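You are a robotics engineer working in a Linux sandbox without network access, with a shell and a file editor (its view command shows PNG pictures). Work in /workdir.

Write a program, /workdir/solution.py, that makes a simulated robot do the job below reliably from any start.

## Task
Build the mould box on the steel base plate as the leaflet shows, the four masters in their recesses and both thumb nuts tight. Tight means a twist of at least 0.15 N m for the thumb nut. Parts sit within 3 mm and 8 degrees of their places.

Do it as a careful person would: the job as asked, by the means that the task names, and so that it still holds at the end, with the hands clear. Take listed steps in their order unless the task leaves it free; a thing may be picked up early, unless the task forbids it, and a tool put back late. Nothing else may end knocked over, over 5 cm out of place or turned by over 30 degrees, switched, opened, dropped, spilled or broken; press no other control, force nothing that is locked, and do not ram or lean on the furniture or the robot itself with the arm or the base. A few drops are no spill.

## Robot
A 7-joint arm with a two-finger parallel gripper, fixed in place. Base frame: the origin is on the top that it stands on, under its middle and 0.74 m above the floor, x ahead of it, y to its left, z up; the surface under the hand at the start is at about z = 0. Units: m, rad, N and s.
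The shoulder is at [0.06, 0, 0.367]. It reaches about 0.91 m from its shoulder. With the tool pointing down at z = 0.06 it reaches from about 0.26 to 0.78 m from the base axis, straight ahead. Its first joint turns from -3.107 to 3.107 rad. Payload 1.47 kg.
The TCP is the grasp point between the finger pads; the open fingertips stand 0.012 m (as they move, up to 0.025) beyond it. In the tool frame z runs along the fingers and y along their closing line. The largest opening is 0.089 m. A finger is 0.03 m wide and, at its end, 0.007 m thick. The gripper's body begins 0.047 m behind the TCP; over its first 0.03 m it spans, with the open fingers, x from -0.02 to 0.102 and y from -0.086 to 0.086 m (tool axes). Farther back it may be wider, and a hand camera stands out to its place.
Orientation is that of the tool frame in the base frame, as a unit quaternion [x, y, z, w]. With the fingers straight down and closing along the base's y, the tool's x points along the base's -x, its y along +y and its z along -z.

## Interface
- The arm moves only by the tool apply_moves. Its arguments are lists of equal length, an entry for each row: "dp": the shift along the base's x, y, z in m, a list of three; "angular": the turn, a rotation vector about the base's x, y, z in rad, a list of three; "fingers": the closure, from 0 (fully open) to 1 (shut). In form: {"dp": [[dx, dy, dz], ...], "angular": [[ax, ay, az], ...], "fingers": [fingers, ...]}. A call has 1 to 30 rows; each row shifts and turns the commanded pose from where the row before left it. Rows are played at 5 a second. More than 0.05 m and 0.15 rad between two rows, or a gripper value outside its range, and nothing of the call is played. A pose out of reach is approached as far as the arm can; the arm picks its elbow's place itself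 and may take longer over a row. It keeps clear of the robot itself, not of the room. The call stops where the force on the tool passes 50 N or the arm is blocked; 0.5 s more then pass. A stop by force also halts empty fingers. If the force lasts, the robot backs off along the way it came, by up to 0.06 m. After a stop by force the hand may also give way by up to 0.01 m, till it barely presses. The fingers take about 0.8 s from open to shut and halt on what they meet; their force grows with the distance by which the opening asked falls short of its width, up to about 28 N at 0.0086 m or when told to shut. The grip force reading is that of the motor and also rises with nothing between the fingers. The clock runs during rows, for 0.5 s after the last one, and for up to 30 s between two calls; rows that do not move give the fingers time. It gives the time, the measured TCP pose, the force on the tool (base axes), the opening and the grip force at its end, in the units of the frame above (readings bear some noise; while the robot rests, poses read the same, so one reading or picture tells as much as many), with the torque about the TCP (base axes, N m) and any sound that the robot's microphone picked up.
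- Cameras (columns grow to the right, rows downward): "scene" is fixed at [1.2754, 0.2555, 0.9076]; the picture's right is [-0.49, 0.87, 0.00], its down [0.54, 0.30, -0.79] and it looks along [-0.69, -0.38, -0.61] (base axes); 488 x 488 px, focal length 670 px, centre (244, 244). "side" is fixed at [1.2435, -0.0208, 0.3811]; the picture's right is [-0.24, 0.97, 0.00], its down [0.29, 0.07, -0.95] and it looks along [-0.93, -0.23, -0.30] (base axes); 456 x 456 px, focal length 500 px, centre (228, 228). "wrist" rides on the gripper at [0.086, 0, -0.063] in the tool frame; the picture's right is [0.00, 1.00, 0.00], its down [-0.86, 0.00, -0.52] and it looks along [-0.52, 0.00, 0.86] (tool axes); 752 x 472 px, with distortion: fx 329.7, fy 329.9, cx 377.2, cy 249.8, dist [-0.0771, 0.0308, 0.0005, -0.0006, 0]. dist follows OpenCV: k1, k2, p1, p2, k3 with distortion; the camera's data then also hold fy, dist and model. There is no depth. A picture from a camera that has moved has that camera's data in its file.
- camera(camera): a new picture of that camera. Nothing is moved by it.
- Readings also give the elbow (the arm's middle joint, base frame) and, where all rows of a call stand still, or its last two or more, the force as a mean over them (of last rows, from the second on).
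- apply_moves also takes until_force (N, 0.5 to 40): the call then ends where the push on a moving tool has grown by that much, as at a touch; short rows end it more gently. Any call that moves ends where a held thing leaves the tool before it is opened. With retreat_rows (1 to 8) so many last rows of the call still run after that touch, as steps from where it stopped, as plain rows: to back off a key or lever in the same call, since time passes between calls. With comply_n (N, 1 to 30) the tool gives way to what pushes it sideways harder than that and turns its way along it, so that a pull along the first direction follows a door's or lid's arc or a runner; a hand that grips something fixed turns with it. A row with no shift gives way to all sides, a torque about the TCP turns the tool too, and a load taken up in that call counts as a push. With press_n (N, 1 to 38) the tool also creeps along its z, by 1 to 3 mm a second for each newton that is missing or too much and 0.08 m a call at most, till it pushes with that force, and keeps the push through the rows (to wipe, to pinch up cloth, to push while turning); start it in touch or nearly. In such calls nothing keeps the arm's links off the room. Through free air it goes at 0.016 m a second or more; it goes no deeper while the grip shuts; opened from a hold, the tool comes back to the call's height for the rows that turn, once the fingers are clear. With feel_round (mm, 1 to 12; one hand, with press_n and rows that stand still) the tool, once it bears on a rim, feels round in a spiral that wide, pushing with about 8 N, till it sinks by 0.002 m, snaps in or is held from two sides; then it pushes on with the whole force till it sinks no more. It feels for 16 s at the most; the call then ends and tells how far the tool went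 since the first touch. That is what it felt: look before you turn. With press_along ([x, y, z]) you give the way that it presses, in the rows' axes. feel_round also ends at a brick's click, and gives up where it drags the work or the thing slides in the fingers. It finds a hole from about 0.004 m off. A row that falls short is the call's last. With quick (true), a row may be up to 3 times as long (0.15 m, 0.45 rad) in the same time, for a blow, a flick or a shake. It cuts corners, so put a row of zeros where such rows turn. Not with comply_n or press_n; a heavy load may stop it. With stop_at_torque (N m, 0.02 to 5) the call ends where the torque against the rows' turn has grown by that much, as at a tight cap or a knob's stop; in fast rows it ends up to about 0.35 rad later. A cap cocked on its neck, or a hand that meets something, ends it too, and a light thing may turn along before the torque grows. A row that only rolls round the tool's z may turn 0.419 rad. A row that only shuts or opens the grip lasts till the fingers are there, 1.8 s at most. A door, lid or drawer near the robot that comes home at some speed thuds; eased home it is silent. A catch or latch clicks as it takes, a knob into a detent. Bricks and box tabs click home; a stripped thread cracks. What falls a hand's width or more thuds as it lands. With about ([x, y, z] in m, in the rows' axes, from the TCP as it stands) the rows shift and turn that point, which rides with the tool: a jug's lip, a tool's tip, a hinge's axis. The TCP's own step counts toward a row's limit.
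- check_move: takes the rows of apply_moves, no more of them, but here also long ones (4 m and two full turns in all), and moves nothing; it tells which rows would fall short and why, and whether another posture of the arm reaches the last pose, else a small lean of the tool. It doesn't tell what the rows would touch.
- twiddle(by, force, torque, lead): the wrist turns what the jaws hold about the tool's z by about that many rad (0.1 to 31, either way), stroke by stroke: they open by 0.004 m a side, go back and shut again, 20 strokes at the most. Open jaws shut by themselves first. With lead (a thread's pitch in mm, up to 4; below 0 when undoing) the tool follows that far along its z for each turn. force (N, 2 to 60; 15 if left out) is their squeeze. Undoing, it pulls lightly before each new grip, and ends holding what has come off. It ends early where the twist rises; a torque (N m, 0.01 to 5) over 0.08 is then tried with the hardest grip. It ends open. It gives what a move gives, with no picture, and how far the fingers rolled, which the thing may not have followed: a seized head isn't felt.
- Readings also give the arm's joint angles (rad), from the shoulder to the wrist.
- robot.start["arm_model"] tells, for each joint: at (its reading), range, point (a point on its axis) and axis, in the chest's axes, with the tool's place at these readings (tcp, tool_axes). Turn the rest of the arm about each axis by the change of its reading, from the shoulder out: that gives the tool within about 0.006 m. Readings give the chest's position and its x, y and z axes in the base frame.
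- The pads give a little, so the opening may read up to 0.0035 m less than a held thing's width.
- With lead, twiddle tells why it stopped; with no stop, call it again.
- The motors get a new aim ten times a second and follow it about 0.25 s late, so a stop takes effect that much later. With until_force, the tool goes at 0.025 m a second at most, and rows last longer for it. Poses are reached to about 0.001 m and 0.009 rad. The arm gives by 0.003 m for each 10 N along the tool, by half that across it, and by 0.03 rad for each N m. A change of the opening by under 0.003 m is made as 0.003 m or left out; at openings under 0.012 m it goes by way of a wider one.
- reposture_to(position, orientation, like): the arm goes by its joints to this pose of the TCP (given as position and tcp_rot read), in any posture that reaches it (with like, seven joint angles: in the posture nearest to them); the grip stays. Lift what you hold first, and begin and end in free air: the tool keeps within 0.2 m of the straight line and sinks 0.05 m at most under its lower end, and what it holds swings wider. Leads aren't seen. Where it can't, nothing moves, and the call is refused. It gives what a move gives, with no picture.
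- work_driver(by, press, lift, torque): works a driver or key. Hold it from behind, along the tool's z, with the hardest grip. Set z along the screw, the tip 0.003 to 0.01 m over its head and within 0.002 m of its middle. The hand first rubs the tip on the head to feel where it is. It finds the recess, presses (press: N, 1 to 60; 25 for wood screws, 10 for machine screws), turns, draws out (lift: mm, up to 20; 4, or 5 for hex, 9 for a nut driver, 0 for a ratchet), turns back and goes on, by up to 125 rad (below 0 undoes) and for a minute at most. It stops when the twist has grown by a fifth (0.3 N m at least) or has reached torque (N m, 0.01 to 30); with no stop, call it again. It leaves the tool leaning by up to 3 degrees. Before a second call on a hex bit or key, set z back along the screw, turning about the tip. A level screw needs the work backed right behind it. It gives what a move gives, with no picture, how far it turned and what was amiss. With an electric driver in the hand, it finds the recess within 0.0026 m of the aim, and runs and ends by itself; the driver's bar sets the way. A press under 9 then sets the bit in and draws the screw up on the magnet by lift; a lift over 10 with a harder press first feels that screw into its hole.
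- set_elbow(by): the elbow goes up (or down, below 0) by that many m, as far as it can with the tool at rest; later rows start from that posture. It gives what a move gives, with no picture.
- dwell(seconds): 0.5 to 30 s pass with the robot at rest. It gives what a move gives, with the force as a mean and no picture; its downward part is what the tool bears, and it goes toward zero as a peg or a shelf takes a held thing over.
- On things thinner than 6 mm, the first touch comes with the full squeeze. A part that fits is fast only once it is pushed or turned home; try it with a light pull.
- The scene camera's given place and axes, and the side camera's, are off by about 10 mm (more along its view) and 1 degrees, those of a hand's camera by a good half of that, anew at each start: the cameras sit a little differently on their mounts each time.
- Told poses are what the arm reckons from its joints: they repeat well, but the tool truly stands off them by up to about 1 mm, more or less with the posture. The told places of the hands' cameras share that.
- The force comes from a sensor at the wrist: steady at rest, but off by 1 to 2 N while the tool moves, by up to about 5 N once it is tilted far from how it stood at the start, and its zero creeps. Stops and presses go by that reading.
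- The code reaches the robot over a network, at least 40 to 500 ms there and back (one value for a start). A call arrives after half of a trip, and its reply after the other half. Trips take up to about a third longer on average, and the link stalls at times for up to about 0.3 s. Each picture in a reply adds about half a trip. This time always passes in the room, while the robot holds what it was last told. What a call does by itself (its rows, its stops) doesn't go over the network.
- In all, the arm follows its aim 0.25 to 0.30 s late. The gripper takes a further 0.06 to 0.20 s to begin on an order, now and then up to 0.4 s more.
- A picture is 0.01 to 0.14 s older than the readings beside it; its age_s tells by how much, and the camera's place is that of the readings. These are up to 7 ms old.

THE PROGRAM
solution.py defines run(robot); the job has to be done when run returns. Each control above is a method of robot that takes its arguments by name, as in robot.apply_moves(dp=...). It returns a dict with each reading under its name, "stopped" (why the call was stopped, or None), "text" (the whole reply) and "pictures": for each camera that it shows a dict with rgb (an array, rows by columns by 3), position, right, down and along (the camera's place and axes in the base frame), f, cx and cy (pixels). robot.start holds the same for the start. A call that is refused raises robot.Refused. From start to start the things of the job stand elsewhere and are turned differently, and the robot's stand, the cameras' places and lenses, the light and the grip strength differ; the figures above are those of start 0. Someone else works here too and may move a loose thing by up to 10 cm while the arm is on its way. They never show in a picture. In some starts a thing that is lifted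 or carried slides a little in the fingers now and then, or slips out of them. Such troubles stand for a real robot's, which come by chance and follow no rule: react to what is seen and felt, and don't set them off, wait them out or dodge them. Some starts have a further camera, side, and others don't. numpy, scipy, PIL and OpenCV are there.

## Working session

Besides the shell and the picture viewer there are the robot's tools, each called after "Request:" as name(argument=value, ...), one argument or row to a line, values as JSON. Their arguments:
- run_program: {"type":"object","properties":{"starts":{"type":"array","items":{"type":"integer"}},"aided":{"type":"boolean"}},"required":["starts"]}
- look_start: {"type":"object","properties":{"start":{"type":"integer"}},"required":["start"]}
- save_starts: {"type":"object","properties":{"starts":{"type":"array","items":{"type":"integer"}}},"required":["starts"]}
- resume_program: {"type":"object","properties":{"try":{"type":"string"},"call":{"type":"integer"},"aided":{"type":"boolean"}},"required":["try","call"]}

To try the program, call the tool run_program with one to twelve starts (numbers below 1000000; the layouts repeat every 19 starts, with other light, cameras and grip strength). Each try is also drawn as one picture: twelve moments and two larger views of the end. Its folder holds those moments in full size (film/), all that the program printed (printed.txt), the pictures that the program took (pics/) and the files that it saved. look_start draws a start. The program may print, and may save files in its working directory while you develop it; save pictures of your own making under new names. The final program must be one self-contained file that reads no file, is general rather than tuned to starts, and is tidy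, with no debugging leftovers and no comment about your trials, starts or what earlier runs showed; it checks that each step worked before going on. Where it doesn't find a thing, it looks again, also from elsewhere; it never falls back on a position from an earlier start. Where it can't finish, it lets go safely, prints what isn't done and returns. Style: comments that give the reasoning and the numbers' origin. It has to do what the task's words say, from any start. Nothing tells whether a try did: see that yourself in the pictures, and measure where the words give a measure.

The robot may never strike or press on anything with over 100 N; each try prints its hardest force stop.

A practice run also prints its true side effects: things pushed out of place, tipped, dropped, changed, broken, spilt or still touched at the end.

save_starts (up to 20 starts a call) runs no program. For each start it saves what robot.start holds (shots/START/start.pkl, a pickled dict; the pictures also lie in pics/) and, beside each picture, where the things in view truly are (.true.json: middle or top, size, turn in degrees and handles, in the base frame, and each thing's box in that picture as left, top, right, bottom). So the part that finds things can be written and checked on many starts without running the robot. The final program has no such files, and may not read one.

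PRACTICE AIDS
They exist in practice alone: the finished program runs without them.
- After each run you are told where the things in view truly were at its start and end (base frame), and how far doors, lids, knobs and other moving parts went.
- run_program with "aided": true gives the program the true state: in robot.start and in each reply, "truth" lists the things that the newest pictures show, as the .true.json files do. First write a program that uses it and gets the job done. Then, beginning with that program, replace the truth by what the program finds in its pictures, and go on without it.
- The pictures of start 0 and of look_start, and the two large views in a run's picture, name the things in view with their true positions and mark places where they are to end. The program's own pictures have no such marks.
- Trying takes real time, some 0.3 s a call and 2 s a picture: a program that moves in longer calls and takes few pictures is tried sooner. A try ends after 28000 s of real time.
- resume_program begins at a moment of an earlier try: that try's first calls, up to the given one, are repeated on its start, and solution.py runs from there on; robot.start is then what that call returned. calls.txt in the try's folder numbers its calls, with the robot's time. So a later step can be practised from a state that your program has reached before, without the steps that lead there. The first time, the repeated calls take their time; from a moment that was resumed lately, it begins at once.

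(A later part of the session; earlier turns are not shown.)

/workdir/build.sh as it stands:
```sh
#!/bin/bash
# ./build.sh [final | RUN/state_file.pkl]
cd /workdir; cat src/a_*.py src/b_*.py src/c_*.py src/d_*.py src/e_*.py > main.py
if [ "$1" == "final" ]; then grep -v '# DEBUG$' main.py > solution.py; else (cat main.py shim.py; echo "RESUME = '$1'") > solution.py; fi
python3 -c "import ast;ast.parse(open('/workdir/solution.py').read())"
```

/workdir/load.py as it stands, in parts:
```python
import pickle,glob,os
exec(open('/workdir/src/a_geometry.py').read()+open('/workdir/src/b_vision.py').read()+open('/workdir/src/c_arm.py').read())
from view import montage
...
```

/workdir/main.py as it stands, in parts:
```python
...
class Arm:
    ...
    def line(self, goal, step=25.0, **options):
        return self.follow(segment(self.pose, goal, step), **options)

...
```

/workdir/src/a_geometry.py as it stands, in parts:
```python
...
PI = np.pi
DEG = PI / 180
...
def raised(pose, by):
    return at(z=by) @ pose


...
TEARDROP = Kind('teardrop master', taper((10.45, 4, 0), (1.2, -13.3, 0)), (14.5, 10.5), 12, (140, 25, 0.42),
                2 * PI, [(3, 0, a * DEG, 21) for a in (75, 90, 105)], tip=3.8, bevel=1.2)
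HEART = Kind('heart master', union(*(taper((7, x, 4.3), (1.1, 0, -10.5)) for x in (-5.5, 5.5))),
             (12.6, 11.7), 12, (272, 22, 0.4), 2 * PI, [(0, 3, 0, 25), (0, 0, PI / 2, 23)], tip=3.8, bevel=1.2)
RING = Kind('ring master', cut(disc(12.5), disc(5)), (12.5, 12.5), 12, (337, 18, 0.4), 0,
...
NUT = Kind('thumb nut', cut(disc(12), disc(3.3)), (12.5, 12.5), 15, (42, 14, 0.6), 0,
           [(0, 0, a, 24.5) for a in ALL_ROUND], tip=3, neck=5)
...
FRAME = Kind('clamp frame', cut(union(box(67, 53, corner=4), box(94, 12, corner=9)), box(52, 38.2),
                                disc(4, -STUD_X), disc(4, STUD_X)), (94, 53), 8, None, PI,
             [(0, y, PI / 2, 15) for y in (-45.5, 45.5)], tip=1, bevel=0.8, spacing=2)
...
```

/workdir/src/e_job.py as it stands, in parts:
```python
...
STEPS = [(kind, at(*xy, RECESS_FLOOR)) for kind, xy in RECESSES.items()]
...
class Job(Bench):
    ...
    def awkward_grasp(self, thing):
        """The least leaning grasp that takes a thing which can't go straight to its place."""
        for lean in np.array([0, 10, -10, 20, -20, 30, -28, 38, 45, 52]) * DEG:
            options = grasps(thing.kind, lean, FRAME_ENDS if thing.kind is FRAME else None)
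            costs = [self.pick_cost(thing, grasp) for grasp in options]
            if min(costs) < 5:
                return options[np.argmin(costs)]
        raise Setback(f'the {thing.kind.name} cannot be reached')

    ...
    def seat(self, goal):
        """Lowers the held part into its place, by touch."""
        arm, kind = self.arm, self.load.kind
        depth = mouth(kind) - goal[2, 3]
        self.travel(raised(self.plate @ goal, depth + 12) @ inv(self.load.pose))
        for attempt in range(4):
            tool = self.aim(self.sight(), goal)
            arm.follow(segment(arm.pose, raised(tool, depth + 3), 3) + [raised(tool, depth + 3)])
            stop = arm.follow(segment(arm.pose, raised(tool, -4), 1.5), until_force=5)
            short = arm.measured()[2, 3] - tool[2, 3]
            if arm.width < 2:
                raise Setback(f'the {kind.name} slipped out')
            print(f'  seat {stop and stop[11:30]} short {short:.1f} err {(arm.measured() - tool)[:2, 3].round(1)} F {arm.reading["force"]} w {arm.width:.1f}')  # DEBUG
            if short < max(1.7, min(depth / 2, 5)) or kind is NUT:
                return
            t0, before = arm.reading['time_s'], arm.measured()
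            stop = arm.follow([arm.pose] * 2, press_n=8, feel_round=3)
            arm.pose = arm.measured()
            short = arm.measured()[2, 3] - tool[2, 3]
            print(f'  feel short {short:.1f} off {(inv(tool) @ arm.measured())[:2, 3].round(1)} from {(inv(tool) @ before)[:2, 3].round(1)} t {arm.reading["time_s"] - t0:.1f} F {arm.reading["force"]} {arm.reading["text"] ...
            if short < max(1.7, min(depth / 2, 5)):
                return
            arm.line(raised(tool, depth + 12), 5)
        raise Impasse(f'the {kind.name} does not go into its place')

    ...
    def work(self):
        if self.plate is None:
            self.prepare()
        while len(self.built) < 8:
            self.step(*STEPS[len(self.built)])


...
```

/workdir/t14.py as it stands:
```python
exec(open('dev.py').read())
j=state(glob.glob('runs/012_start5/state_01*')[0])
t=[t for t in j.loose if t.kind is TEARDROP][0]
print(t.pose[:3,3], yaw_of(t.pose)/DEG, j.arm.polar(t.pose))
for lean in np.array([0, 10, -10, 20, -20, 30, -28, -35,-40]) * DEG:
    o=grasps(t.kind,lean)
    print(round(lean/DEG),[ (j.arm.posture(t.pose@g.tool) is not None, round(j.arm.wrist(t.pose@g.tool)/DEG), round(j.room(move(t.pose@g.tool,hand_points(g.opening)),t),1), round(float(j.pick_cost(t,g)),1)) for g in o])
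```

View /workdir/runs/012_start5/film.png

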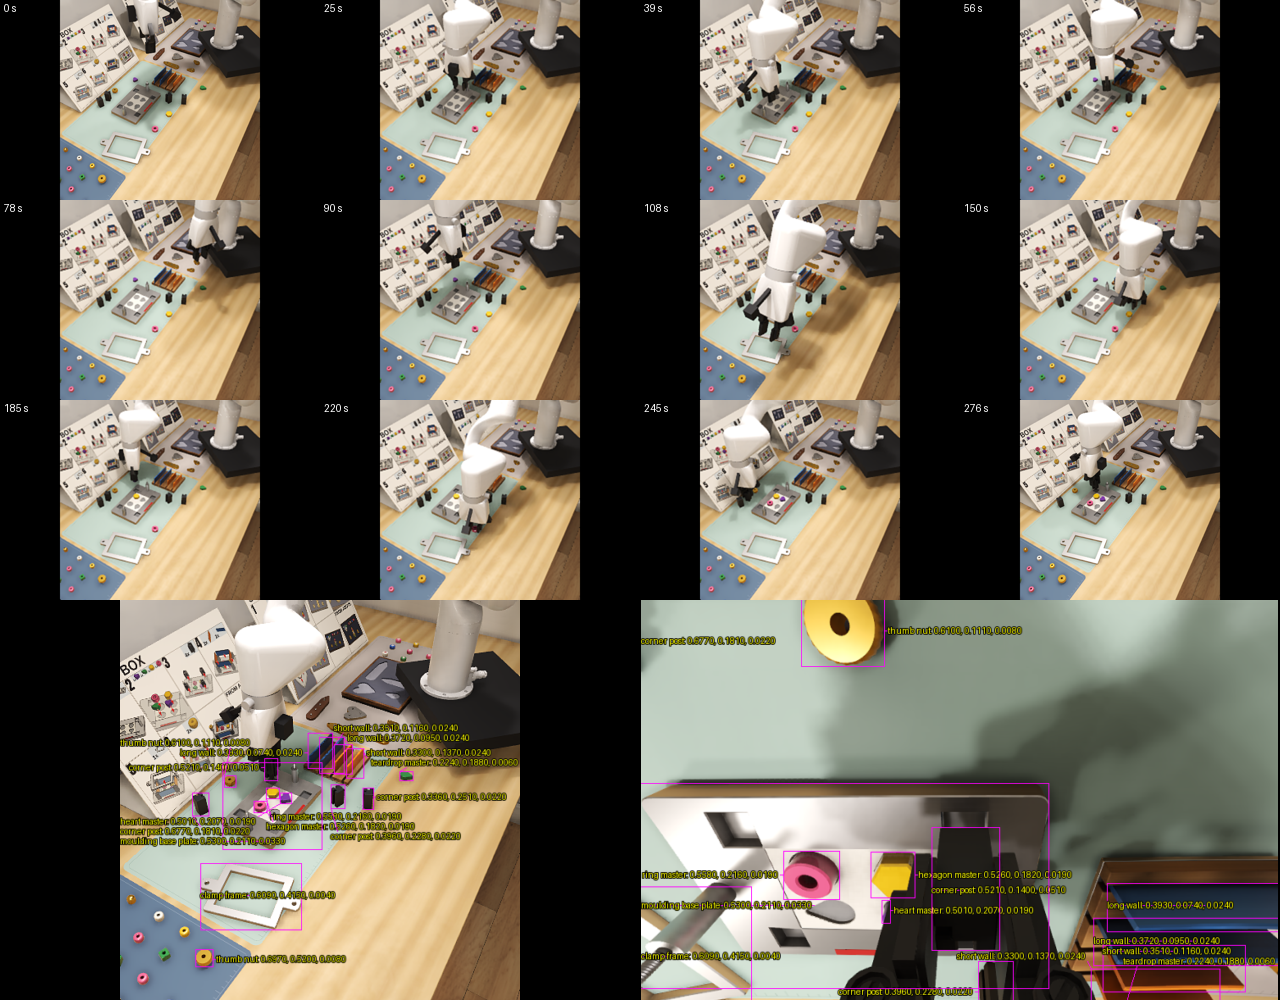

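```bash
cd /workdir && python3 - <<'E'
s=open('src/e_job.py').read()
s=s.replace("""            if short < max(1.7, min(depth / 2, 5)) or kind is NUT:
                return
            t0""","""            if short < 1.1 or kind is NUT or (kind is FRAME and short < 3):
                return
            if kind is FRAME:
                arm.line(raised(tool, depth + 12), 5)
                continue
            t0""")
s=s.replace("while len(self.built) < 8:","while len(self.built) < len(STEPS):")
s=s.replace("""{arm.reading["text"].split("chest axes")[1][50:]}""","""{stop and stop[17:60]}""")
s=s.replace("if min(costs) < 5:","if min(costs) < 4 + abs(lean) / DEG / 8:")
open('src/e_job.py','w').write(s)
s=open('src/a_geometry.py').read()
s=s.replace("[(3, 0, a * DEG, 21) for a in (75, 90, 105)]","[(3.5, 0, a * DEG, 21) for a in (58, 75, 90, 105, 122)]")
s=s.replace("""2 * PI, [(0, 3, 0, 25), (0, 0, PI / 2, 23)], tip=3.8, bevel=1.2)""","""2 * PI,
             [(0, 3, 0, 25), (0, 0, PI / 2, 23), (-2.5, 1.6, -42 * DEG, 22), (2.5, 1.6, 42 * DEG, 22)], tip=3.8, bevel=1.2)""")
open('src/a_geometry.py','w').write(s)
E
./build.sh; python3 t14.py | sed 's/np.float64//g' | cut -c1-300
```

```text
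[223.64961263 188.54340035  -0.00008216] -34.90873447050454 ((249.6693979761647), (0.8565280613596877))
0 [(True, -115, (-29.2), inf), (True, 65, (-29.2), inf), (True, -98, (-29.2), inf), (True, 82, (-34.2), inf), (True, -83, (-26.8), inf), (True, 97, (-34.2), inf), (True, -68, (-16.1), inf), (True, 112, (-34.2), inf), (True, -51, (-1.2), inf), (True, 129, (-34.2), inf)]
10 [(False, -115, (-34.9), inf), (True, 65, (-21.4), inf), (True, -98, (-34.9), inf), (True, 82, (-20.3), inf), (True, -83, (-32.0), inf), (True, 97, (-20.3), inf), (True, -68, (-22.0), inf), (False, 112, (-19.2), inf), (False, -51, (-13.9), inf), (False, 129, (-17.1), inf)]
-10 [(True, -115, (-21.4), inf), (True, 65, (-34.9), inf), (True, -98, (-20.3), inf), (True, 82, (-52.0), inf), (True, -83, (-20.3), inf), (True, 97, (-52.0), inf), (True, -68, (-9.1), inf), (True, 112, (-52.0), inf), (True, -51, (8.6), 1.7), (True, 129, (-52.0), inf)]
20 [(False, -115, (-37.7), inf), (False, 65, (-17.6), inf), (False, -98, (-41.1), inf), (False, 82, (-13.9), inf), (False, -83, (-37.7), inf), (False, 97, (-11.9), inf), (False, -68, (-29.3), inf), (False, 112, (-8.9), inf), (False, -51, (-29.3), inf), (False, 129, (-2.6), inf)]
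-20 [(True, -115, (-17.6), inf), (True, 65, (-37.7), inf), (True, -98, (-13.9), inf), (True, 82, (-50.6), inf), (True, -83, (-11.9), inf), (True, 97, (-50.6), inf), (True, -68, (0.9), 5.4), (True, 112, (-50.6), inf), (True, -51, (-1.2), inf), (True, 129, (-50.6), inf)]
30 [(False, -116, (-40.9), inf), (False, 66, (-12.6), inf), (False, -99, (-46.9), inf), (False, 83, (-10.1), inf), (False, -84, (-46.9), inf), (False, 98, (-0.0), inf), (False, -69, (-46.9), inf), (False, 113, (5.5), inf), (False, -52, (-46.9), inf), (False, 129, (8.9), inf)]
-28 [(True, -115, (-13.6), inf), (True, 64, (-40.3), inf), (True, -98, (-10.7), inf), (True, 81, (-48.0), inf), (True, -83, (-2.4), inf), (True, 96, (-48.5), inf), (True, -68, (0.6), 7.5), (True, 111, (-48.5), inf), (True, -51, (-1.3), inf), (True, 128, (-48.5), inf)]
-35 [(True, -114, (-10.1), inf), (True, 64, (-42.2), inf), (True, -97, (-6.8), inf), (True, 81, (-52.3), inf), (True, -82, (-3.3), inf), (True, 96, (-52.3), inf), (True, -67, (-3.3), inf), (True, 111, (-52.3), inf), (True, -50, (-3.3), inf), (True, 128, (-52.3), inf)]
-40 [(True, -114, (-9.1), inf), (True, 63, (-46.4), inf), (True, -97, (-6.9), inf), (True, 80, (-48.2), inf), (True, -82, (-6.9), inf), (True, 95, (-48.2), inf), (True, -67, (-6.9), inf), (True, 110, (-48.2), inf), (True, -50, (-5.1), inf), (True, 127, (-48.2), inf)]
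```

Request:
run_program(
  starts=[5,9,10,11,12,13,14,15,16,17,18],
  aided=true,
)

```text
start 5: the program ran to its end; ended at 888 s after 466 calls; force stops 0; side effects: none; picture: runs/014_start5/film.png
truly, at the start (base frame, m): ring master middle [0.487, 0.363, 0.006], turned 68.0 degrees; hexagon master middle [0.415, 0.302, 0.006], turned -10.0 degrees; teardrop master middle [0.224, 0.188, 0.006], turned 55.0 degrees; heart master middle [0.508, 0.056, 0.006], turned -104.0 degrees; corner post middle [0.677, 0.181, 0.022], turned 22.0 degrees; corner post middle [0.336, 0.251, 0.022], turned 70.0 degrees; corner post middle [0.396, 0.228, 0.022], turned 116.0 degrees; corner post middle [0.642, 0.153, 0.022], turned -24.0 degrees; long wall middle [0.372, 0.095, 0.024], turned -135.0 degrees; long wall middle [0.393, 0.074, 0.024], turned -135.0 degrees; short wall middle [0.33, 0.137, 0.024], turned -135.0 degrees; short wall middle [0.351, 0.116, 0.024], turned -135.0 degrees; clamp frame middle [0.609, 0.415, 0.004], turned 150.0 degrees; thumb nut middle [0.697, 0.52, 0.008], turned 15.0 degrees; thumb nut middle [0.61, 0.111, 0.008], turned -153.0 degrees; moulding base plate middle [0.53, 0.211, 0.033], turned -135.0 degrees
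truly, at the end (base frame, m): ring master middle [0.558, 0.217, 0.019], turned 38.0 degrees; hexagon master middle [0.525, 0.184, 0.019], turned -15.0 degrees; teardrop master middle [0.534, 0.241, 0.019], turned -45.0 degrees; heart master middle [0.501, 0.207, 0.019], turned -134.0 degrees; corner post middle [0.6, 0.223, 0.03], turned -45.0 degrees; corner post middle [0.355, 0.28, 0.01], turned 138.0 degrees; corner post middle [0.539, 0.283, 0.03], turned 45.0 degrees; corner post middle [0.52, 0.141, 0.03], turned -135.0 degrees; long wall middle [0.499, 0.243, 0.034], turned -135.0 degrees; long wall middle [0.561, 0.183, 0.034], turned -134.0 degrees; short wall middle [0.33, 0.137, 0.024], turned -135.0 degrees; short wall middle [0.57, 0.252, 0.034], turned 136.0 degrees; clamp frame middle [0.53, 0.212, 0.056], turned -134.0 degrees; thumb nut middle [0.471, 0.153, 0.073], turned -15.0 degrees; thumb nut middle [0.588, 0.271, 0.073], turned -152.0 degrees; moulding base plate middle [0.53, 0.212, 0.033], turned -135.0 degrees
Trying again: the arm stopped on its way (stopped in row 3: the held thing left the tool; the commanded pose i
SKIPPED corner post
Trying again: the short wall is not where it was seen.
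Trying again: the short wall is not where it was seen.
Trying again: the short wall is not where it was seen.
SKIPPED short wall
real 1256 cpu 90

start 9: the program ran to its end; ended at 700 s after 300 calls; force stops 0; side effects: mb wall2 is still touched; picture: runs/014_start9/film.png
truly, at the start (base frame, m): ring master middle [0.551, -0.357, 0.006], turned -96.0 degrees; hexagon master middle [0.416, -0.027, 0.006], turned 2.0 degrees; teardrop master middle [0.371, -0.127, 0.006], turned -140.0 degrees; heart master middle [0.336, 0.058, 0.006], turned 34.0 degrees; corner post middle [0.46, -0.325, 0.022], turned -175.0 degrees; corner post middle [0.339, -0.346, 0.022], turned 14.0 degrees; corner post middle [0.328, 0.001, 0.022], turned -116.0 degrees; corner post middle [0.391, -0.353, 0.022], turned -112.0 degrees; long wall middle [0.266, -0.258, 0.024], turned 160.0 degrees; long wall middle [0.256, -0.286, 0.024], turned 160.0 degrees; short wall middle [0.287, -0.202, 0.024], turned 160.0 degrees; short wall middle [0.276, -0.23, 0.024], turned 160.0 degrees; clamp frame middle [0.651, -0.191, 0.004], turned -93.0 degrees; thumb nut middle [0.631, -0.003, 0.008], turned -150.0 degrees; thumb nut middle [0.684, 0.013, 0.008], turned 94.0 degrees; moulding base plate middle [0.474, -0.225, 0.033], turned 180.0 degrees
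truly, at the end (base frame, m): ring master middle [0.498, -0.242, 0.019], turned 114.0 degrees; hexagon master middle [0.451, -0.242, 0.019], turned 0.0 degrees; teardrop master middle [0.497, -0.208, 0.019], turned -90.0 degrees; heart master middle [0.45, -0.208, 0.019], turned -179.0 degrees; corner post middle [0.417, -0.268, 0.03], turned 180.0 degrees; corner post middle [0.531, -0.182, 0.03], turned 0.0 degrees; corner post middle [0.531, -0.268, 0.03], turned -90.0 degrees; corner post middle [0.417, -0.182, 0.03], turned 91.0 degrees; long wall middle [0.266, -0.263, 0.024], turned 164.0 degrees; long wall middle [0.258, -0.291, 0.024], turned 165.0 degrees; short wall middle [0.417, -0.212, 0.079], turned 87.0 degrees; short wall middle [0.531, -0.226, 0.034], turned 90.0 degrees; clamp frame middle [0.651, -0.191, 0.004], turned -93.0 degrees; thumb nut middle [0.631, -0.003, 0.008], turned -150.0 degrees; thumb nut middle [0.684, 0.013, 0.008], turned 94.0 degrees; moulding base plate middle [0.474, -0.225, 0.033], turned 180.0 degrees
Trying again: the short wall is not where it was seen.
the short wall does not go into its place
real 1213 cpu 70

start 10: the program ran to its end; ended at 1049 s after 470 calls; force stops 0; side effects: none; picture: runs/014_start10/film.png
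truly, at the start (base frame, m): ring master middle [0.539, -0.427, 0.006], turned 14.0 degrees; hexagon master middle [0.272, -0.112, 0.006], turned -31.0 degrees; teardrop master middle [0.566, -0.106, 0.006], turned 10.0 degrees; heart master middle [0.364, -0.114, 0.006], turned 110.0 degrees; corner post middle [0.406, -0.459, 0.022], turned -36.0 degrees; corner post middle [0.237, -0.425, 0.022], turned -4.0 degrees; corner post middle [0.331, -0.427, 0.022], turned 124.0 degrees; corner post middle [0.407, -0.195, 0.022], turned -101.0 degrees; long wall middle [0.255, -0.341, 0.024], turned 176.0 degrees; long wall middle [0.253, -0.371, 0.024], turned 176.0 degrees; short wall middle [0.259, -0.281, 0.024], turned 176.0 degrees; short wall middle [0.257, -0.311, 0.024], turned 176.0 degrees; clamp frame middle [0.658, -0.321, 0.004], turned -81.0 degrees; thumb nut middle [0.49, -0.133, 0.008], turned -177.0 degrees; thumb nut middle [0.653, -0.101, 0.008], turned 65.0 degrees
truly, at the end (base frame, m): ring master middle [0.498, -0.342, 0.019], turned -17.0 degrees; hexagon master middle [0.45, -0.341, 0.019], turned -60.0 degrees; teardrop master middle [0.498, -0.307, 0.019], turned -94.0 degrees; heart master middle [0.45, -0.308, 0.019], turned -180.0 degrees; corner post middle [0.417, -0.281, 0.03], turned 90.0 degrees; corner post middle [0.532, -0.367, 0.03], turned -91.0 degrees; corner post middle [0.531, -0.281, 0.03], turned 0.0 degrees; corner post middle [0.417, -0.376, 0.031], turned -180.0 degrees; long wall middle [0.473, -0.281, 0.034], turned 179.0 degrees; long wall middle [0.475, -0.36, 0.034], turned 172.0 degrees; short wall middle [0.531, -0.324, 0.034], turned 91.0 degrees; short wall middle [0.417, -0.324, 0.034], turned 90.0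 degrees; clamp frame middle [0.475, -0.324, 0.056], turned 0.0 degrees; thumb nut middle [0.557, -0.324, 0.073], turned -164.0 degrees; thumb nut middle [0.391, -0.325, 0.073], turned 36.0 degrees; moulding base plate middle [0.474, -0.325, 0.033], turned -180.0 degrees
Trying again: the short wall is not where it was seen.
Trying again: the thumb nut is not where it was seen.
real 1545 cpu 87

start 11: the program ran to its end; ended at 754 s after 402 calls; force stops 0; side effects: none; picture: runs/014_start11/film.png
truly, at the start (base frame, m): ring master middle [0.418, 0.021, 0.006], turned 17.0 degrees; hexagon master middle [0.639, -0.072, 0.006], turned 45.0 degrees; teardrop master middle [0.555, -0.34, 0.006], turned 113.0 degrees; heart master middle [0.316, -0.332, 0.006], turned 139.0 degrees; corner post middle [0.386, -0.306, 0.022], turned 56.0 degrees; corner post middle [0.461, -0.09, 0.022], turned 162.0 degrees; corner post middle [0.451, -0.027, 0.022], turned 96.0 degrees; corner post middle [0.475, -0.322, 0.022], turned -142.0 degrees; long wall middle [0.33, -0.175, 0.024], turned -152.0 degrees; long wall middle [0.344, -0.202, 0.024], turned -152.0 degrees; short wall middle [0.301, -0.122, 0.024], turned -152.0 degrees; short wall middle [0.316, -0.149, 0.024], turned -152.0 degrees; clamp frame middle [0.724, -0.245, 0.004], turned -96.0 degrees; thumb nut middle [0.692, 0.024, 0.008], turned 92.0 degrees; thumb nut middle [0.837, -0.052, 0.008], turned 60.0 degrees; mould box leaflet middle [0.524, -0.489, 0.133], turned 180.0 degrees
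truly, at the end (base frame, m): ring master middle [0.548, -0.242, 0.019], turned -28.0 degrees; hexagon master middle [0.501, -0.242, 0.019], turned 1.0 degrees; teardrop master middle [0.547, -0.207, 0.019], turned -90.0 degrees; heart master middle [0.5, -0.208, 0.019], turned -179.0 degrees; corner post middle [0.467, -0.182, 0.03], turned 90.0 degrees; corner post middle [0.468, -0.268, 0.03], turned -180.0 degrees; corner post middle [0.581, -0.181, 0.03], turned 0.0 degrees; corner post middle [0.581, -0.268, 0.03], turned -90.0 degrees; long wall middle [0.525, -0.267, 0.034], turned 180.0 degrees; long wall middle [0.524, -0.181, 0.034], turned -180.0 degrees; short wall middle [0.582, -0.225, 0.034], turned 90.0 degrees; short wall middle [0.316, -0.149, 0.024], turned -152.0 degrees; clamp frame middle [0.525, -0.225, 0.056], turned 0.0 degrees; thumb nut middle [0.607, -0.225, 0.073], turned 68.0 degrees; thumb nut middle [0.441, -0.225, 0.073], turned 31.0 degrees; moulding base plate middle [0.524, -0.225, 0.033], turned -180.0 degrees
SKIPPED short wall
Trying again: the long wall is not where it was seen.
real 1110 cpu 80

start 12: the program ran to its end; ended at 749 s after 412 calls; force stops 0; side effects: none; picture: runs/014_start12/film.png
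truly, at the start (base frame, m): ring master middle [0.532, -0.086, 0.006], turned -33.0 degrees; hexagon master middle [0.563, -0.451, 0.006], turned 92.0 degrees; teardrop master middle [0.474, -0.143, 0.006], turned -74.0 degrees; heart master middle [0.414, -0.075, 0.006], turned -139.0 degrees; corner post middle [0.339, -0.425, 0.022], turned -46.0 degrees; corner post middle [0.436, -0.206, 0.022], turned 101.0 degrees; corner post middle [0.451, -0.434, 0.022], turned -86.0 degrees; corner post middle [0.316, -0.362, 0.022], turned -56.0 degrees; long wall middle [0.256, -0.285, 0.024], turned -176.0 degrees; long wall middle [0.258, -0.315, 0.024], turned -176.0 degrees; short wall middle [0.251, -0.225, 0.024], turned -176.0 degrees; short wall middle [0.253, -0.255, 0.024], turned -176.0 degrees; clamp frame middle [0.704, -0.333, 0.004], turned -94.0 degrees; thumb nut middle [0.676, -0.141, 0.008], turned 89.0 degrees; thumb nut middle [0.521, -0.23, 0.008], turned -15.0 degrees; moulding base plate middle [0.474, -0.325, 0.033], turned 180.0 degrees
truly, at the end (base frame, m): ring master middle [0.497, -0.343, 0.019], turned -93.0 degrees; hexagon master middle [0.451, -0.343, 0.019], turned 0.0 degrees; teardrop master middle [0.497, -0.309, 0.019], turned -90.0 degrees; heart master middle [0.45, -0.308, 0.019], turned 179.0 degrees; corner post middle [0.417, -0.282, 0.03], turned 90.0 degrees; corner post middle [0.417, -0.369, 0.03], turned 180.0 degrees; corner post middle [0.531, -0.368, 0.03], turned -89.0 degrees; corner post middle [0.531, -0.282, 0.03], turned 0.0 degrees; long wall middle [0.475, -0.369, 0.034], turned 180.0 degrees; long wall middle [0.473, -0.282, 0.034], turned -180.0 degrees; short wall middle [0.251, -0.225, 0.024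], turned -176.0 degrees; short wall middle [0.253, -0.255, 0.024], turned -176.0 degrees; clamp frame middle [0.474, -0.326, 0.056], turned 0.0 degrees; thumb nut middle [0.557, -0.325, 0.073], turned 74.0 degrees; thumb nut middle [0.391, -0.325, 0.073], turned 14.0 degrees; moulding base plate middle [0.474, -0.325, 0.033], turned 180.0 degrees
SKIPPED short wall
SKIPPED short wall
Trying again: the long wall is not where it was seen.
real 1135 cpu 104

start 13: the program ran to its end; ended at 712 s after 383 calls; force stops 0; side effects: none; picture: runs/014_start13/film.png
truly, at the start (base frame, m): ring master middle [0.756, -0.101, 0.006], turned 3.0 degrees; hexagon master middle [0.567, -0.142, 0.006], turned -20.0 degrees; teardrop master middle [0.392, -0.127, 0.006], turned 40.0 degrees; heart master middle [0.296, -0.285, 0.006], turned -164.0 degrees; corner post middle [0.214, -0.396, 0.022], turned -95.0 degrees; corner post middle [0.279, -0.116, 0.022], turned -10.0 degrees; corner post middle [0.243, -0.337, 0.022], turned 13.0 degrees; corner post middle [0.321, -0.38, 0.022], turned -143.0 degrees; long wall middle [0.209, -0.25, 0.024], turned -180.0 degrees; long wall middle [0.209, -0.28, 0.024], turned -180.0 degrees; short wall middle [0.209, -0.19, 0.024], turned -180.0 degrees; short wall middle [0.209, -0.22, 0.024], turned -180.0 degrees; clamp frame middle [0.62, -0.314, 0.004], turned 82.0 degrees; thumb nut middle [0.481, -0.104, 0.008], turned -168.0 degrees; thumb nut middle [0.541, -0.079, 0.008], turned 127.0 degrees; moulding base plate middle [0.424, -0.275, 0.033], turned -180.0 degrees
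truly, at the end (base frame, m): ring master middle [0.447, -0.293, 0.019], turned -58.0 degrees; hexagon master middle [0.401, -0.293, 0.019], turned -61.0 degrees; teardrop master middle [0.447, -0.259, 0.019], turned -89.0 degrees; heart master middle [0.4, -0.259, 0.019], turned 180.0 degrees; corner post middle [0.481, -0.319, 0.03], turned -90.0 degrees; corner post middle [0.367, -0.233, 0.03], turned 90.0 degrees; corner post middle [0.481, -0.233, 0.03], turned 0.0 degrees; corner post middle [0.366, -0.319, 0.03], turned 180.0 degrees; long wall middle [0.424, -0.234, 0.034], turned 180.0 degrees; long wall middle [0.424, -0.319, 0.034], turned 180.0 degrees; short wall middle [0.367, -0.276, 0.034], turned 90.0 degrees; short wall middle [0.48, -0.277, 0.034], turned 90.0 degrees; clamp frame middle [0.424, -0.276, 0.056], turned 180.0 degrees; thumb nut middle [0.341, -0.276, 0.073], turned 162.0 degrees; thumb nut middle [0.507, -0.276, 0.073], turned 98.0 degrees; moulding base plate middle [0.424, -0.276, 0.033], turned 180.0 degrees
Trying again: the short wall is not where it was seen.
real 1129 cpu 71

start 14: the program ran to its end; ended at 731 s after 353 calls; force stops 0; side effects: mb wall2 is still touched; picture: runs/014_start14/film.png
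truly, at the start (base frame, m): ring master middle [0.758, -0.173, 0.006], turned 15.0 degrees; hexagon master middle [0.592, -0.131, 0.006], turned -63.0 degrees; teardrop master middle [0.652, -0.07, 0.006], turned -140.0 degrees; heart master middle [0.292, -0.112, 0.006], turned -147.0 degrees; corner post middle [0.278, -0.053, 0.022], turned -133.0 degrees; corner post middle [0.48, -0.431, 0.022], turned 171.0 degrees; corner post middle [0.313, -0.442, 0.022], turned -72.0 degrees; corner post middle [0.493, -0.173, 0.022], turned 134.0 degrees; long wall middle [0.272, -0.353, 0.024], turned -169.0 degrees; long wall middle [0.278, -0.382, 0.024], turned -169.0 degrees; short wall middle [0.26, -0.294, 0.024], turned -169.0 degrees; short wall middle [0.266, -0.324, 0.024], turned -169.0 degrees; clamp frame middle [0.661, -0.331, 0.004], turned -85.0 degrees; thumb nut middle [0.344, -0.232, 0.008], turned 109.0 degrees; thumb nut middle [0.773, -0.116, 0.008], turned -20.0 degrees; moulding base plate middle [0.474, -0.325, 0.033], turned 180.0 degrees
truly, at the end (base frame, m): ring master middle [0.498, -0.342, 0.019], turned 30.0 degrees; hexagon master middle [0.451, -0.342, 0.019], turned -120.0 degrees; teardrop master middle [0.498, -0.307, 0.019], turned -90.0 degrees; heart master middle [0.451, -0.308, 0.019], turned -179.0 degrees; corner post middle [0.417, -0.282, 0.03], turned 90.0 degrees; corner post middle [0.417, -0.368, 0.03], turned -180.0 degrees; corner post middle [0.531, -0.368, 0.03], turned -90.0 degrees; corner post middle [0.531, -0.282, 0.03], turned -1.0 degrees; long wall middle [0.272, -0.353, 0.024], turned -169.0 degrees; long wall middle [0.278, -0.382, 0.024], turned -169.0 degrees; short wall middle [0.417, -0.331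, 0.08], turned 89.0 degrees; short wall middle [0.531, -0.325, 0.034], turned 91.0 degrees; clamp frame middle [0.661, -0.331, 0.004], turned -85.0 degrees; thumb nut middle [0.344, -0.232, 0.008], turned 109.0 degrees; thumb nut middle [0.773, -0.116, 0.008], turned -20.0 degrees; moulding base plate middle [0.474, -0.325, 0.033], turned -180.0 degrees
Trying again: the teardrop master is not where it was seen.
Trying again: the short wall is not where it was seen.
Trying again: the short wall is not where it was seen.
the short wall does not go into its place
real 1099 cpu 74

start 15: the program ran to its end; ended at 868 s after 413 calls; force stops 0; side effects: none; picture: runs/014_start15/film.png
truly, at the start (base frame, m): ring master middle [0.672, -0.055, 0.006], turned 8.0 degrees; hexagon master middle [0.676, -0.178, 0.006], turned -93.0 degrees; teardrop master middle [0.669, -0.109, 0.006], turned -122.0 degrees; heart master middle [0.495, -0.148, 0.006], turned 37.0 degrees; corner post middle [0.385, -0.137, 0.022], turned 85.0 degrees; corner post middle [0.343, -0.156, 0.022], turned -11.0 degrees; corner post middle [0.192, -0.383, 0.022], turned 105.0 degrees; corner post middle [0.238, -0.406, 0.022], turned 39.0 degrees; long wall middle [0.257, -0.27, 0.024], turned -179.0 degrees; long wall middle [0.258, -0.3, 0.024], turned -179.0 degrees; short wall middle [0.256, -0.21, 0.024], turned -179.0 degrees; short wall middle [0.256, -0.24, 0.024], turned -179.0 degrees; clamp frame middle [0.704, -0.309, 0.004], turned -91.0 degrees; thumb nut middle [0.597, -0.409, 0.008], turned -129.0 degrees; thumb nut middle [0.782, -0.162, 0.008], turned -180.0 degrees; moulding base plate middle [0.474, -0.275, 0.033], turned 180.0 degrees
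truly, at the end (base frame, m): ring master middle [0.498, -0.293, 0.019], turned -21.0 degrees; hexagon master middle [0.451, -0.293, 0.019], turned -119.0 degrees; teardrop master middle [0.694, -0.086, 0.008], turned 52.0 degrees; heart master middle [0.451, -0.259, 0.019], turned -180.0 degrees; corner post middle [0.531, -0.232, 0.03], turned 0.0 degrees; corner post middle [0.532, -0.318, 0.03], turned -90.0 degrees; corner post middle [0.417, -0.319, 0.03], turned -179.0 degrees; corner post middle [0.417, -0.233, 0.03], turned 90.0 degrees; long wall middle [0.475, -0.232, 0.034], turned -179.0 degrees; long wall middle [0.475, -0.319, 0.034], turned -180.0 degrees; short wall middle [0.532, -0.276, 0.034], turned 90.0 degrees; short wall middle [0.417, -0.276, 0.034], turned 90.0 degrees; clamp frame middle [0.475, -0.276, 0.056], turned 0.0 degrees; thumb nut middle [0.557, -0.275, 0.073], turned 139.0 degrees; thumb nut middle [0.391, -0.276, 0.073], turned 150.0 degrees; moulding base plate middle [0.474, -0.275, 0.033], turned -180.0 degrees
Trying again: the arm stopped on its way (stopped in row 3: the held thing left the tool; the commanded pose i
SKIPPED teardrop master
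real 1276 cpu 85

start 16: the program ran to its end; ended at 630 s after 309 calls; force stops 0; side effects: mb wall1 is still touched; picture: runs/014_start16/film.png
truly, at the start (base frame, m): ring master middle [0.529, -0.045, 0.006], turned 47.0 degrees; hexagon master middle [0.518, -0.44, 0.006], turned -155.0 degrees; teardrop master middle [0.611, -0.174, 0.006], turned -125.0 degrees; heart master middle [0.593, -0.425, 0.006], turned 96.0 degrees; corner post middle [0.372, -0.399, 0.022], turned 103.0 degrees; corner post middle [0.495, -0.147, 0.022], turned -144.0 degrees; corner post middle [0.328, -0.142, 0.022], turned 17.0 degrees; corner post middle [0.417, -0.217, 0.022], turned 54.0 degrees; long wall middle [0.307, -0.294, 0.024], turned 178.0 degrees; long wall middle [0.306, -0.324, 0.024], turned 178.0 degrees; short wall middle [0.309, -0.234, 0.024], turned 178.0 degrees; short wall middle [0.308, -0.264, 0.024], turned 178.0 degrees; clamp frame middle [0.736, -0.312, 0.004], turned -103.0 degrees; thumb nut middle [0.484, -0.195, 0.008], turned -74.0 degrees; thumb nut middle [0.79, -0.176, 0.008], turned 8.0 degrees
truly, at the end (base frame, m): ring master middle [0.548, -0.343, 0.019], turned -42.0 degrees; hexagon master middle [0.501, -0.342, 0.019], turned 180.0 degrees; teardrop master middle [0.548, -0.308, 0.019], turned -91.0 degrees; heart master middle [0.501, -0.308, 0.019], turned -180.0 degrees; corner post middle [0.581, -0.368, 0.03], turned -90.0 degrees; corner post middle [0.467, -0.368, 0.03], turned -180.0 degrees; corner post middle [0.463, -0.283, 0.031], turned 90.0 degrees; corner post middle [0.581, -0.282, 0.03], turned 1.0 degrees; long wall middle [0.307, -0.294, 0.024], turned 178.0 degrees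; long wall middle [0.506, -0.282, 0.085], turned 180.0 degrees; short wall middle [0.309, -0.234, 0.024], turned 178.0 degrees; short wall middle [0.308, -0.264, 0.024], turned 178.0 degrees; clamp frame middle [0.736, -0.312, 0.004], turned -103.0 degrees; thumb nut middle [0.484, -0.195, 0.008], turned -74.0 degrees; thumb nut middle [0.79, -0.176, 0.008], turned 8.0 degrees; moulding base plate middle [0.524, -0.325, 0.033], turned -180.0 degrees
SKIPPED short wall
SKIPPED short wall
the long wall does not go into its place
real 1017 cpu 91

start 17: the program ran to its end; ended at 603 s after 303 calls; force stops 0; side effects: mb wall0 is still touched; picture: runs/014_start17/film.png
truly, at the start (base frame, m): ring master middle [0.363, -0.156, 0.006], turned -36.0 degrees; hexagon master middle [0.636, -0.231, 0.006], turned 171.0 degrees; teardrop master middle [0.262, -0.411, 0.006], turned 33.0 degrees; heart master middle [0.422, -0.162, 0.006], turned -96.0 degrees; corner post middle [0.35, -0.396, 0.022], turned -141.0 degrees; corner post middle [0.396, -0.43, 0.022], turned 89.0 degrees; corner post middle [0.491, -0.233, 0.022], turned 159.0 degrees; corner post middle [0.493, -0.459, 0.022], turned 5.0 degrees; long wall middle [0.309, -0.3, 0.024], turned -180.0 degrees; long wall middle [0.309, -0.33, 0.024], turned -180.0 degrees; short wall middle [0.309, -0.24, 0.024], turned -180.0 degrees; short wall middle [0.309, -0.27, 0.024], turned -180.0 degrees; clamp frame middle [0.761, -0.289, 0.004], turned -89.0 degrees; thumb nut middle [0.555, -0.447, 0.008], turned -76.0 degrees; thumb nut middle [0.644, -0.165, 0.008], turned 130.0 degrees; wall rack middle [0.309, -0.285, 0.008], turned -180.0 degrees
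truly, at the end (base frame, m): ring master middle [0.548, -0.342, 0.019], turned -96.0 degrees; hexagon master middle [0.501, -0.342, 0.019], turned 120.0 degrees; teardrop master middle [0.547, -0.309, 0.019], turned -91.0 degrees; heart master middle [0.5, -0.308, 0.019], turned -180.0 degrees; corner post middle [0.467, -0.368, 0.03], turned 180.0 degrees; corner post middle [0.581, -0.282, 0.03], turned 0.0 degrees; corner post middle [0.581, -0.368, 0.03], turned -90.0 degrees; corner post middle [0.467, -0.282, 0.03], turned 90.0 degrees; long wall middle [0.519, -0.281, 0.084], turned 178.0 degrees; long wall middle [0.309, -0.33, 0.024], turned 180.0 degrees; short wall middle [0.309, -0.24, 0.024], turned 180.0 degrees; short wall middle [0.581, -0.326, 0.034], turned 89.0 degrees; clamp frame middle [0.761, -0.289, 0.004], turned -89.0 degrees; thumb nut middle [0.555, -0.447, 0.008], turned -76.0 degrees; thumb nut middle [0.644, -0.165, 0.008], turned 130.0 degrees; moulding base plate middle [0.524, -0.325, 0.033], turned -180.0 degrees
SKIPPED short wall
the long wall does not go into its place
real 997 cpu 77

start 18: the program ran to its end; ended at 786 s after 352 calls; force stops 0; side effects: none; picture: runs/014_start18/film.png
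truly, at the start (base frame, m): ring master middle [0.608, -0.144, 0.006], turned 29.0 degrees; hexagon master middle [0.513, -0.145, 0.006], turned -114.0 degrees; teardrop master middle [0.437, -0.175, 0.006], turned -77.0 degrees; heart master middle [0.401, -0.229, 0.006], turned 49.0 degrees; corner post middle [0.462, -0.433, 0.022], turned -179.0 degrees; corner post middle [0.252, -0.444, 0.022], turned 31.0 degrees; corner post middle [0.297, -0.414, 0.022], turned 103.0 degrees; corner post middle [0.173, -0.433, 0.022], turned 78.0 degrees; long wall middle [0.239, -0.319, 0.024], turned 180.0 degrees; long wall middle [0.239, -0.349, 0.024], turned 180.0 degrees; short wall middle [0.239, -0.259, 0.024], turned 180.0 degrees; short wall middle [0.239, -0.289, 0.024], turned 180.0 degrees; clamp frame middle [0.638, -0.33, 0.004], turned 77.0 degrees; thumb nut middle [0.619, -0.043, 0.008], turned -84.0 degrees; thumb nut middle [0.483, -0.2, 0.008], turned -173.0 degrees; moulding base plate middle [0.424, -0.325, 0.033], turned 180.0 degrees
truly, at the end (base frame, m): ring master middle [0.448, -0.342, 0.019], turned -46.0 degrees; hexagon master middle [0.4, -0.342, 0.019], turned 180.0 degrees; teardrop master middle [0.448, -0.307, 0.019], turned -91.0 degrees; heart master middle [0.4, -0.307, 0.019], turned -180.0 degrees; corner post middle [0.367, -0.368, 0.03], turned 180.0 degrees; corner post middle [0.368, -0.281, 0.03], turned 90.0 degrees; corner post middle [0.482, -0.368, 0.03], turned -90.0 degrees; corner post middle [0.482, -0.281, 0.03], turned 0.0 degrees; long wall middle [0.425, -0.281, 0.034], turned 180.0 degrees; long wall middle [0.425, -0.368, 0.034], turned -180.0 degrees; short wall middle [0.368, -0.324, 0.034], turned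 89.0 degrees; short wall middle [0.482, -0.324, 0.034], turned 90.0 degrees; clamp frame middle [0.425, -0.324, 0.056], turned 180.0 degrees; thumb nut middle [0.507, -0.325, 0.073], turned -127.0 degrees; thumb nut middle [0.341, -0.324, 0.073], turned 159.0 degrees; moulding base plate middle [0.424, -0.325, 0.033], turned 180.0 degrees
real 1218 cpu 69
```

```bash
cd /workdir && cat > slips.py <<'E'
import pickle,sys,glob,numpy as np
for run in sys.argv[1:]:
    s,l=pickle.load(open(run+'/log.pkl','rb'))
    tg=None
    for i,(n,kw,r) in enumerate(l):
        if not isinstance(r,dict) or 'position' not in r: continue
        if n=='apply_moves' and kw['fingers'][0]==1 and (tg is None): tg=(i,r['time_s'],np.array(r['position']))
        if n=='apply_moves' and kw['fingers'][0]<1: tg=None
        if r.get('stopped') and 'left the tool' in r['stopped']:
            print(run,'call',i,'grip call',tg[0],'dt',round(r['time_s']-tg[1],1),'from',tg[2],'d',((np.array(r['position'])-tg[2])*1000).round(),n,len(kw.get('dp',[])),r['stopped'][:22],r.get('sound'), [x for x in r['text'].split('\n') if 'ound' in x or 'thud' in x])
E
python3 slips.py runs/014_* runs/012_* runs/006_* runs/007_* runs/008* runs/009* runs/010* runs/011* 2>&1 | cut -c1-260
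for s in 5 9 10 11 12 13 14 15 16 17 18; do echo == $s; grep -m2 -E "^(long|short) wall [0-9]" runs/014_start$s/debug.txt; done; grep -h "  feel" runs/014_*/debug.txt | cut -c1-150
```

```text
runs/014_start15 call 90 grip call 88 dt 3.2 from [ 0.6662 -0.1078  0.0284] d [ 0. -0. 54.] apply_moves 3 stopped in row 3: the  None []
runs/014_start5 call 229 grip call 227 dt 2.8 from [0.3361 0.2514 0.0469] d [-0. -0. 54.] apply_moves 3 stopped in row 3: the  None []
runs/012_start2 call 338 grip call 336 dt 3.6 from [ 0.5334 -0.2961  0.0263] d [-0.  0. 78.] apply_moves 5 stopped in row 4: the  None []
runs/010_start3 call 28 grip call 25 dt 5.6 from [ 0.6683 -0.3285  0.0506] d [-39. 138.  78.] apply_moves 7 stopped in row 5: the  None []
== 5
long wall 1.88@372,95 1.81@393,73 1.47@351,116
short wall 1.76@331,136 1.71@352,115 1.28@402,83
== 9
long wall 2.17@256,-287 1.99@266,-259 1.66@274,-230
short wall 1.78@282,-204 1.72@275,-233 1.31@253,-254
== 10
long wall 1.95@252,-369 1.91@254,-339 1.19@56,-351
short wall 1.42@268,-340 1.32@259,-280 1.29@261,-314
== 11
long wall 1.39@344,-202 1.37@313,-150 1.34@331,-177
short wall 1.64@302,-122 1.31@319,-153 1.19@330,-209
== 12
long wall 1.58@258,-315 1.36@56,-354 1.25@256,-287
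short wall 1.39@272,-314 1.18@56,-368 1.04@711,-470
== 13
long wall 2.02@209,-281 1.95@209,-251 1.18@209,-191
short wall 1.81@208,-191 1.47@209,-223 1.39@223,-251
== 14
long wall 1.90@278,-382 1.85@272,-352 1.23@57,-353
short wall 1.41@269,-325 1.26@286,-349 1.25@265,-384
== 15
long wall 2.07@257,-270 2.02@257,-300 1.61@259,-240
short wall 2.09@255,-210 1.34@271,-300 1.34@255,-243
== 16
long wall 1.34@307,-322 1.29@106,-352 1.23@306,-295
short wall 1.12@293,-323 1.00@619,-489 0.88@299,-300
== 17
long wall 1.84@308,-299 1.68@308,-329 1.21@105,-352
short wall 1.64@309,-269 1.24@295,-299 1.15@105,-366
== 18
long wall 1.92@240,-318 1.77@239,-349 1.52@236,-259
short wall 2.07@240,-259 1.98@240,-289 1.38@236,-230
  feel short -0.4 off [-1.9  1.5] from [ 0.4 -0.1] t 7.9 F [0.6, -0.5, 1.4]  it sank and bears again, or is held from t
  feel short 0.3 off [-1.1 -0.2] from [ 0.2 -0.3] t 7.1 F [0.2, -0.5, 1.2]  it sank and bears again, or is held from t
  feel short -1.3 off [-0.2  1.2] from [-0.   0.1] t 14.7 F [-0.1, 1.2, 0.8]  it sank and bears again, or is held from t
  feel short -0.1 off [-0.2  0.9] from [ 0.4 -0.1] t 3.1 F [-0.1, 0.1, 1.1]  it sank and bears again, or is held from t
  feel short 0.4 off [ 2.1 -0.2] from [0.2 0.1] t 10.4 F [-0.2, 1.3, 1.0]  it sank and bears again, or is held from t
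  feel short 32.9 off [1.5 1.4] from [ 0.6 -1.3] t 17.4 F [1.5, 0.4, 7.3] None
  feel short 1.3 off [-2.6  1.9] from [-1.7  2.3] t 7.6 F [0.1, -0.5, 1.5]  it sank and bears again, or is held from t
  feel short -1.0 off [-2.9  0.8] from [ 0.  -0.2] t 13.8 F [2.2, 1.3, 1.0]  it sank and bears again, or is held from t
  feel short 4.2 off [ 2.2 -2.8] from [ 0.4 -0.7] t 4.7 F [0.1, 0.7, 1.1]  it sank and bears again, or is held from t
  feel short -0.9 off [-0.7  0.2] from [0. 0.] t 17.7 F [-3.1, 1.4, 8.9] None
  feel short -0.0 off [0.1 0.6] from [ 0.2 -0.5] t 2.8 F [-0.4, 0.2, 1.2]  it sank and bears again, or is held from t
  feel short -0.5 off [-0.3 -1.7] from [-0.2  0.9] t 7.3 F [0.6, -0.4, 1.5]  it sank and bears again, or is held from t
  feel short -0.1 off [ 0.3 -1.4] from [ 0.3 -0.6] t 2.9 F [-0.2, -0.2, 1.7]  it sank and bears again, or is held from t
  feel short 0.4 off [ 0.1 -0.7] from [ 0.  -0.2] t 2.9 F [0.5, 0.1, 1.1]  it sank and bears again, or is held from t
  feel short -0.8 off [ 0.3 -0.7] from [0.2 0.2] t 2.6 F [0.0, 0.5, 0.7]  it sank and bears again, or is held from t
  feel short -0.1 off [1.1 0.2] from [ 0.2 -0.1] t 17.8 F [-0.3, 7.1, 8.0] None
  feel short -0.3 off [0.7 0.4] from [ 0.1 -0.5] t 12.8 F [-0.2, 1.2, 1.1]  it sank and bears again, or is held from t
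  feel short -0.2 off [0.2 1.9] from [ 0.1 -0.1] t 9.6 F [0.2, -0.1, 0.6]  it sank and bears again, or is held from t
  feel short 26.0 off [ 2.8 -1. ] from [ 0.6 -0.4] t 5.5 F [-0.9, 0.3, 0.9]  it sank and bears again, or is held from t
  feel short 24.2 off [ 2.5 -0.9] from [-0.4 -0.4] t 5.2 F [-0.4, -0.3, 0.9]  it sank and bears again, or is held from t
  feel short 12.5 off [3.2 0.2] from [ 0.4 -0.6] t 8.4 F [-0.4, -0.5, 0.6]  it sank and bears again, or is held from t
  feel short 23.6 off [-0.7  1.3] from [0.3 0.3] t 17.4 F [-0.1, 1.5, 7.6] None
  feel short -0.4 off [-1.   0.4] from [-0.1 -0.2] t 15.9 F [-0.5, 1.2, 0.7]  it sank and bears again, or is held from t
  feel short -0.1 off [-1.   1.1] from [-0.3 -0.1] t 3.0 F [0.6, 0.7, 0.8]  it sank and bears again, or is held from t
  feel short -0.5 off [-0.7 -0.1] from [-0.6 -0.1] t 3.1 F [-0.2, 0.8, 1.1]  it sank and bears again, or is held from t
  feel short -1.3 off [-1.1 -0. ] from [ 0.3 -1. ] t 4.2 F [-0.2, 0.5, 0.8]  it sank and bears again, or is held from t
  feel short -0.4 off [ 0.1 -1.2] from [1.2 0.5] t 19.5 F [-4.1, -1.8, 10.2] None
  feel short -2.3 off [-0.9 -0.8] from [-0.4 -0.2] t 2.9 F [0.5, -0.2, 0.5]  it sank and bears again, or is held from t
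  feel short -0.8 off [-2.6 -0.8] from [-0.2  0. ] t 7.6 F [0.8, 0.2, 0.1]  it sank and bears again, or is held from t
  feel short 26.7 off [ 3.1 -1.3] from [0.4 0.2] t 7.3 F [0.5, -0.4, 1.5]  it sank and bears again, or is held from t
  feel short 25.2 off [3.6 0.5] from [0.4 0.2] t 6.6 F [0.8, 0.0, 1.5]  it sank and bears again, or is held from t
  feel short 23.6 off [ 3.9 -0.7] from [ 1.1 -0.1] t 5.8 F [0.6, 0.0, 1.3]  it sank and bears again, or is held from t
  feel short 16.2 off [-2.   1.5] from [0.9 0.3] t 16.5 F [0.5, 0.0, 1.2]  it sank and bears again, or is held from t
  feel short -0.2 off [-1.2  1.5] from [ 0. -0.] t 10.9 F [0.3, -0.4, 1.2]  it sank and bears again, or is held from t
  feel short -1.8 off [-1.3 -0.4] from [-0.1  0.1] t 2.9 F [-0.2, -0.2, 1.1]  it sank and bears again, or is held from t
  feel short 22.3 off [ 4.1 -2.4] from [0.5 0.3] t 8.4 F [0.5, -0.1, 0.8]  it sank and bears again, or is held from t
  feel short 28.2 off [0.7 1.8] from [ 0.5 -0.4] t 17.2 F [1.7, 0.7, 7.1] None
  feel short 20.0 off [ 1.5 -1.4] from [-1.6 -0.5] t 7.9 F [0.5, -0.2, 1.0]  it sank and bears again, or is held from t
  feel short 15.8 off [ 3.8 -1.3] from [ 1.2 -0.6] t 17.1 F [0.1, -0.1, 0.9]  it sank and bears again, or is held from t
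  feel short 0.0 off [-2.2  1.6] from [-0.4  0.1] t 7.9 F [0.8, 0.0, 0.4]  it sank and bears again, or is held from t
  feel short 0.1 off [-1.4  0.3] from [-0.3  0.3] t 3.3 F [0.0, -1.0, 1.0]  it sank and bears again, or is held from t
  feel short 0.0 off [-0.5  0.6] from [ 0.1 -0.2] t 3.3 F [0.3, -1.2, 0.7]  it sank and bears again, or is held from t
  feel short -0.5 off [-0.3  0.2] from [-0.1 -0.1] t 3.1 F [0.1, -0.4, 0.5]  it sank and bears again, or is held from t
  feel short 0.8 off [-0.  -0.1] from [ 0.1 -0.6] t 4.9 F [0.2, 0.1, 0.8]  it sank and bears again, or is held from t
  feel short -0.6 off [-0.5  1.1] from [0.7 0.8] t 19.7 F [-2.6, 0.9, 9.9] None
  feel short 0.3 off [0.  0.3] from [-0.   0.7] t 17.3 F [-3.2, -1.2, 8.2] None
  feel short -0.4 off [-0.2  0.7] from [ 0.2 -0.2] t 3.0 F [1.1, -0.4, 1.1]  it sank and bears again, or is held from t
  feel short -0.6 off [-0.7  1. ] from [-0.5 -0. ] t 2.9 F [-0.2, -0.7, 1.1]  it sank and bears again, or is held from t
  feel short 1.1 off [1.6 3. ] from [0.6 0.1] t 10.7 F [-0.4, -0.1, 1.2]  it sank and bears again, or is held from t
  feel short 0.3 off [-1.   1.5] from [-0.  -0.1] t 10.1 F [0.2, -0.3, 1.2]  it sank and bears again, or is held from t
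  feel short -0.5 off [-0.7 -0.5] from [-0.2 -0.2] t 3.1 F [-0.1, -0.3, 0.3]  it sank and bears again, or is held from t
  feel short -0.0 off [-1.1 -0.5] from [ 0.3 -0.1] t 2.9 F [0.5, -0.8, 0.8]  it sank and bears again, or is held from t
  feel short -0.3 off [-1.3 -0.4] from [-0.3 -0.3] t 3.1 F [0.0, -0.1, 1.0]  it sank and bears again, or is held from t
  feel short 33.6 off [ 1.9 -0.9] from [-0.  -0.6] t 17.5 F [1.6, 0.8, 6.7] None
  feel short -1.4 off [-0.7  0.2] from [-0.2  2.7] t 12.0 F [-0.6, -0.3, 0.9]  it sank and bears again, or is held from t
  feel short 32.4 off [3.5 0.7] from [ 0.4 -0.2] t 17.4 F [0.8, 0.2, 5.8] None
  feel short 32.4 off [-1.4 -0.2] from [-0.   1.5] t 17.5 F [-1.1, -1.8, 8.1] None
  feel short 34.0 off [-1.4 -2.6] from [-1.9  0.9] t 17.5 F [-1.7, 0.1, 9.5] None
  feel short 34.1 off [-1.  -2.1] from [-1.1  0.3] t 17.4 F [-1.9, 0.2, 9.1] None
```

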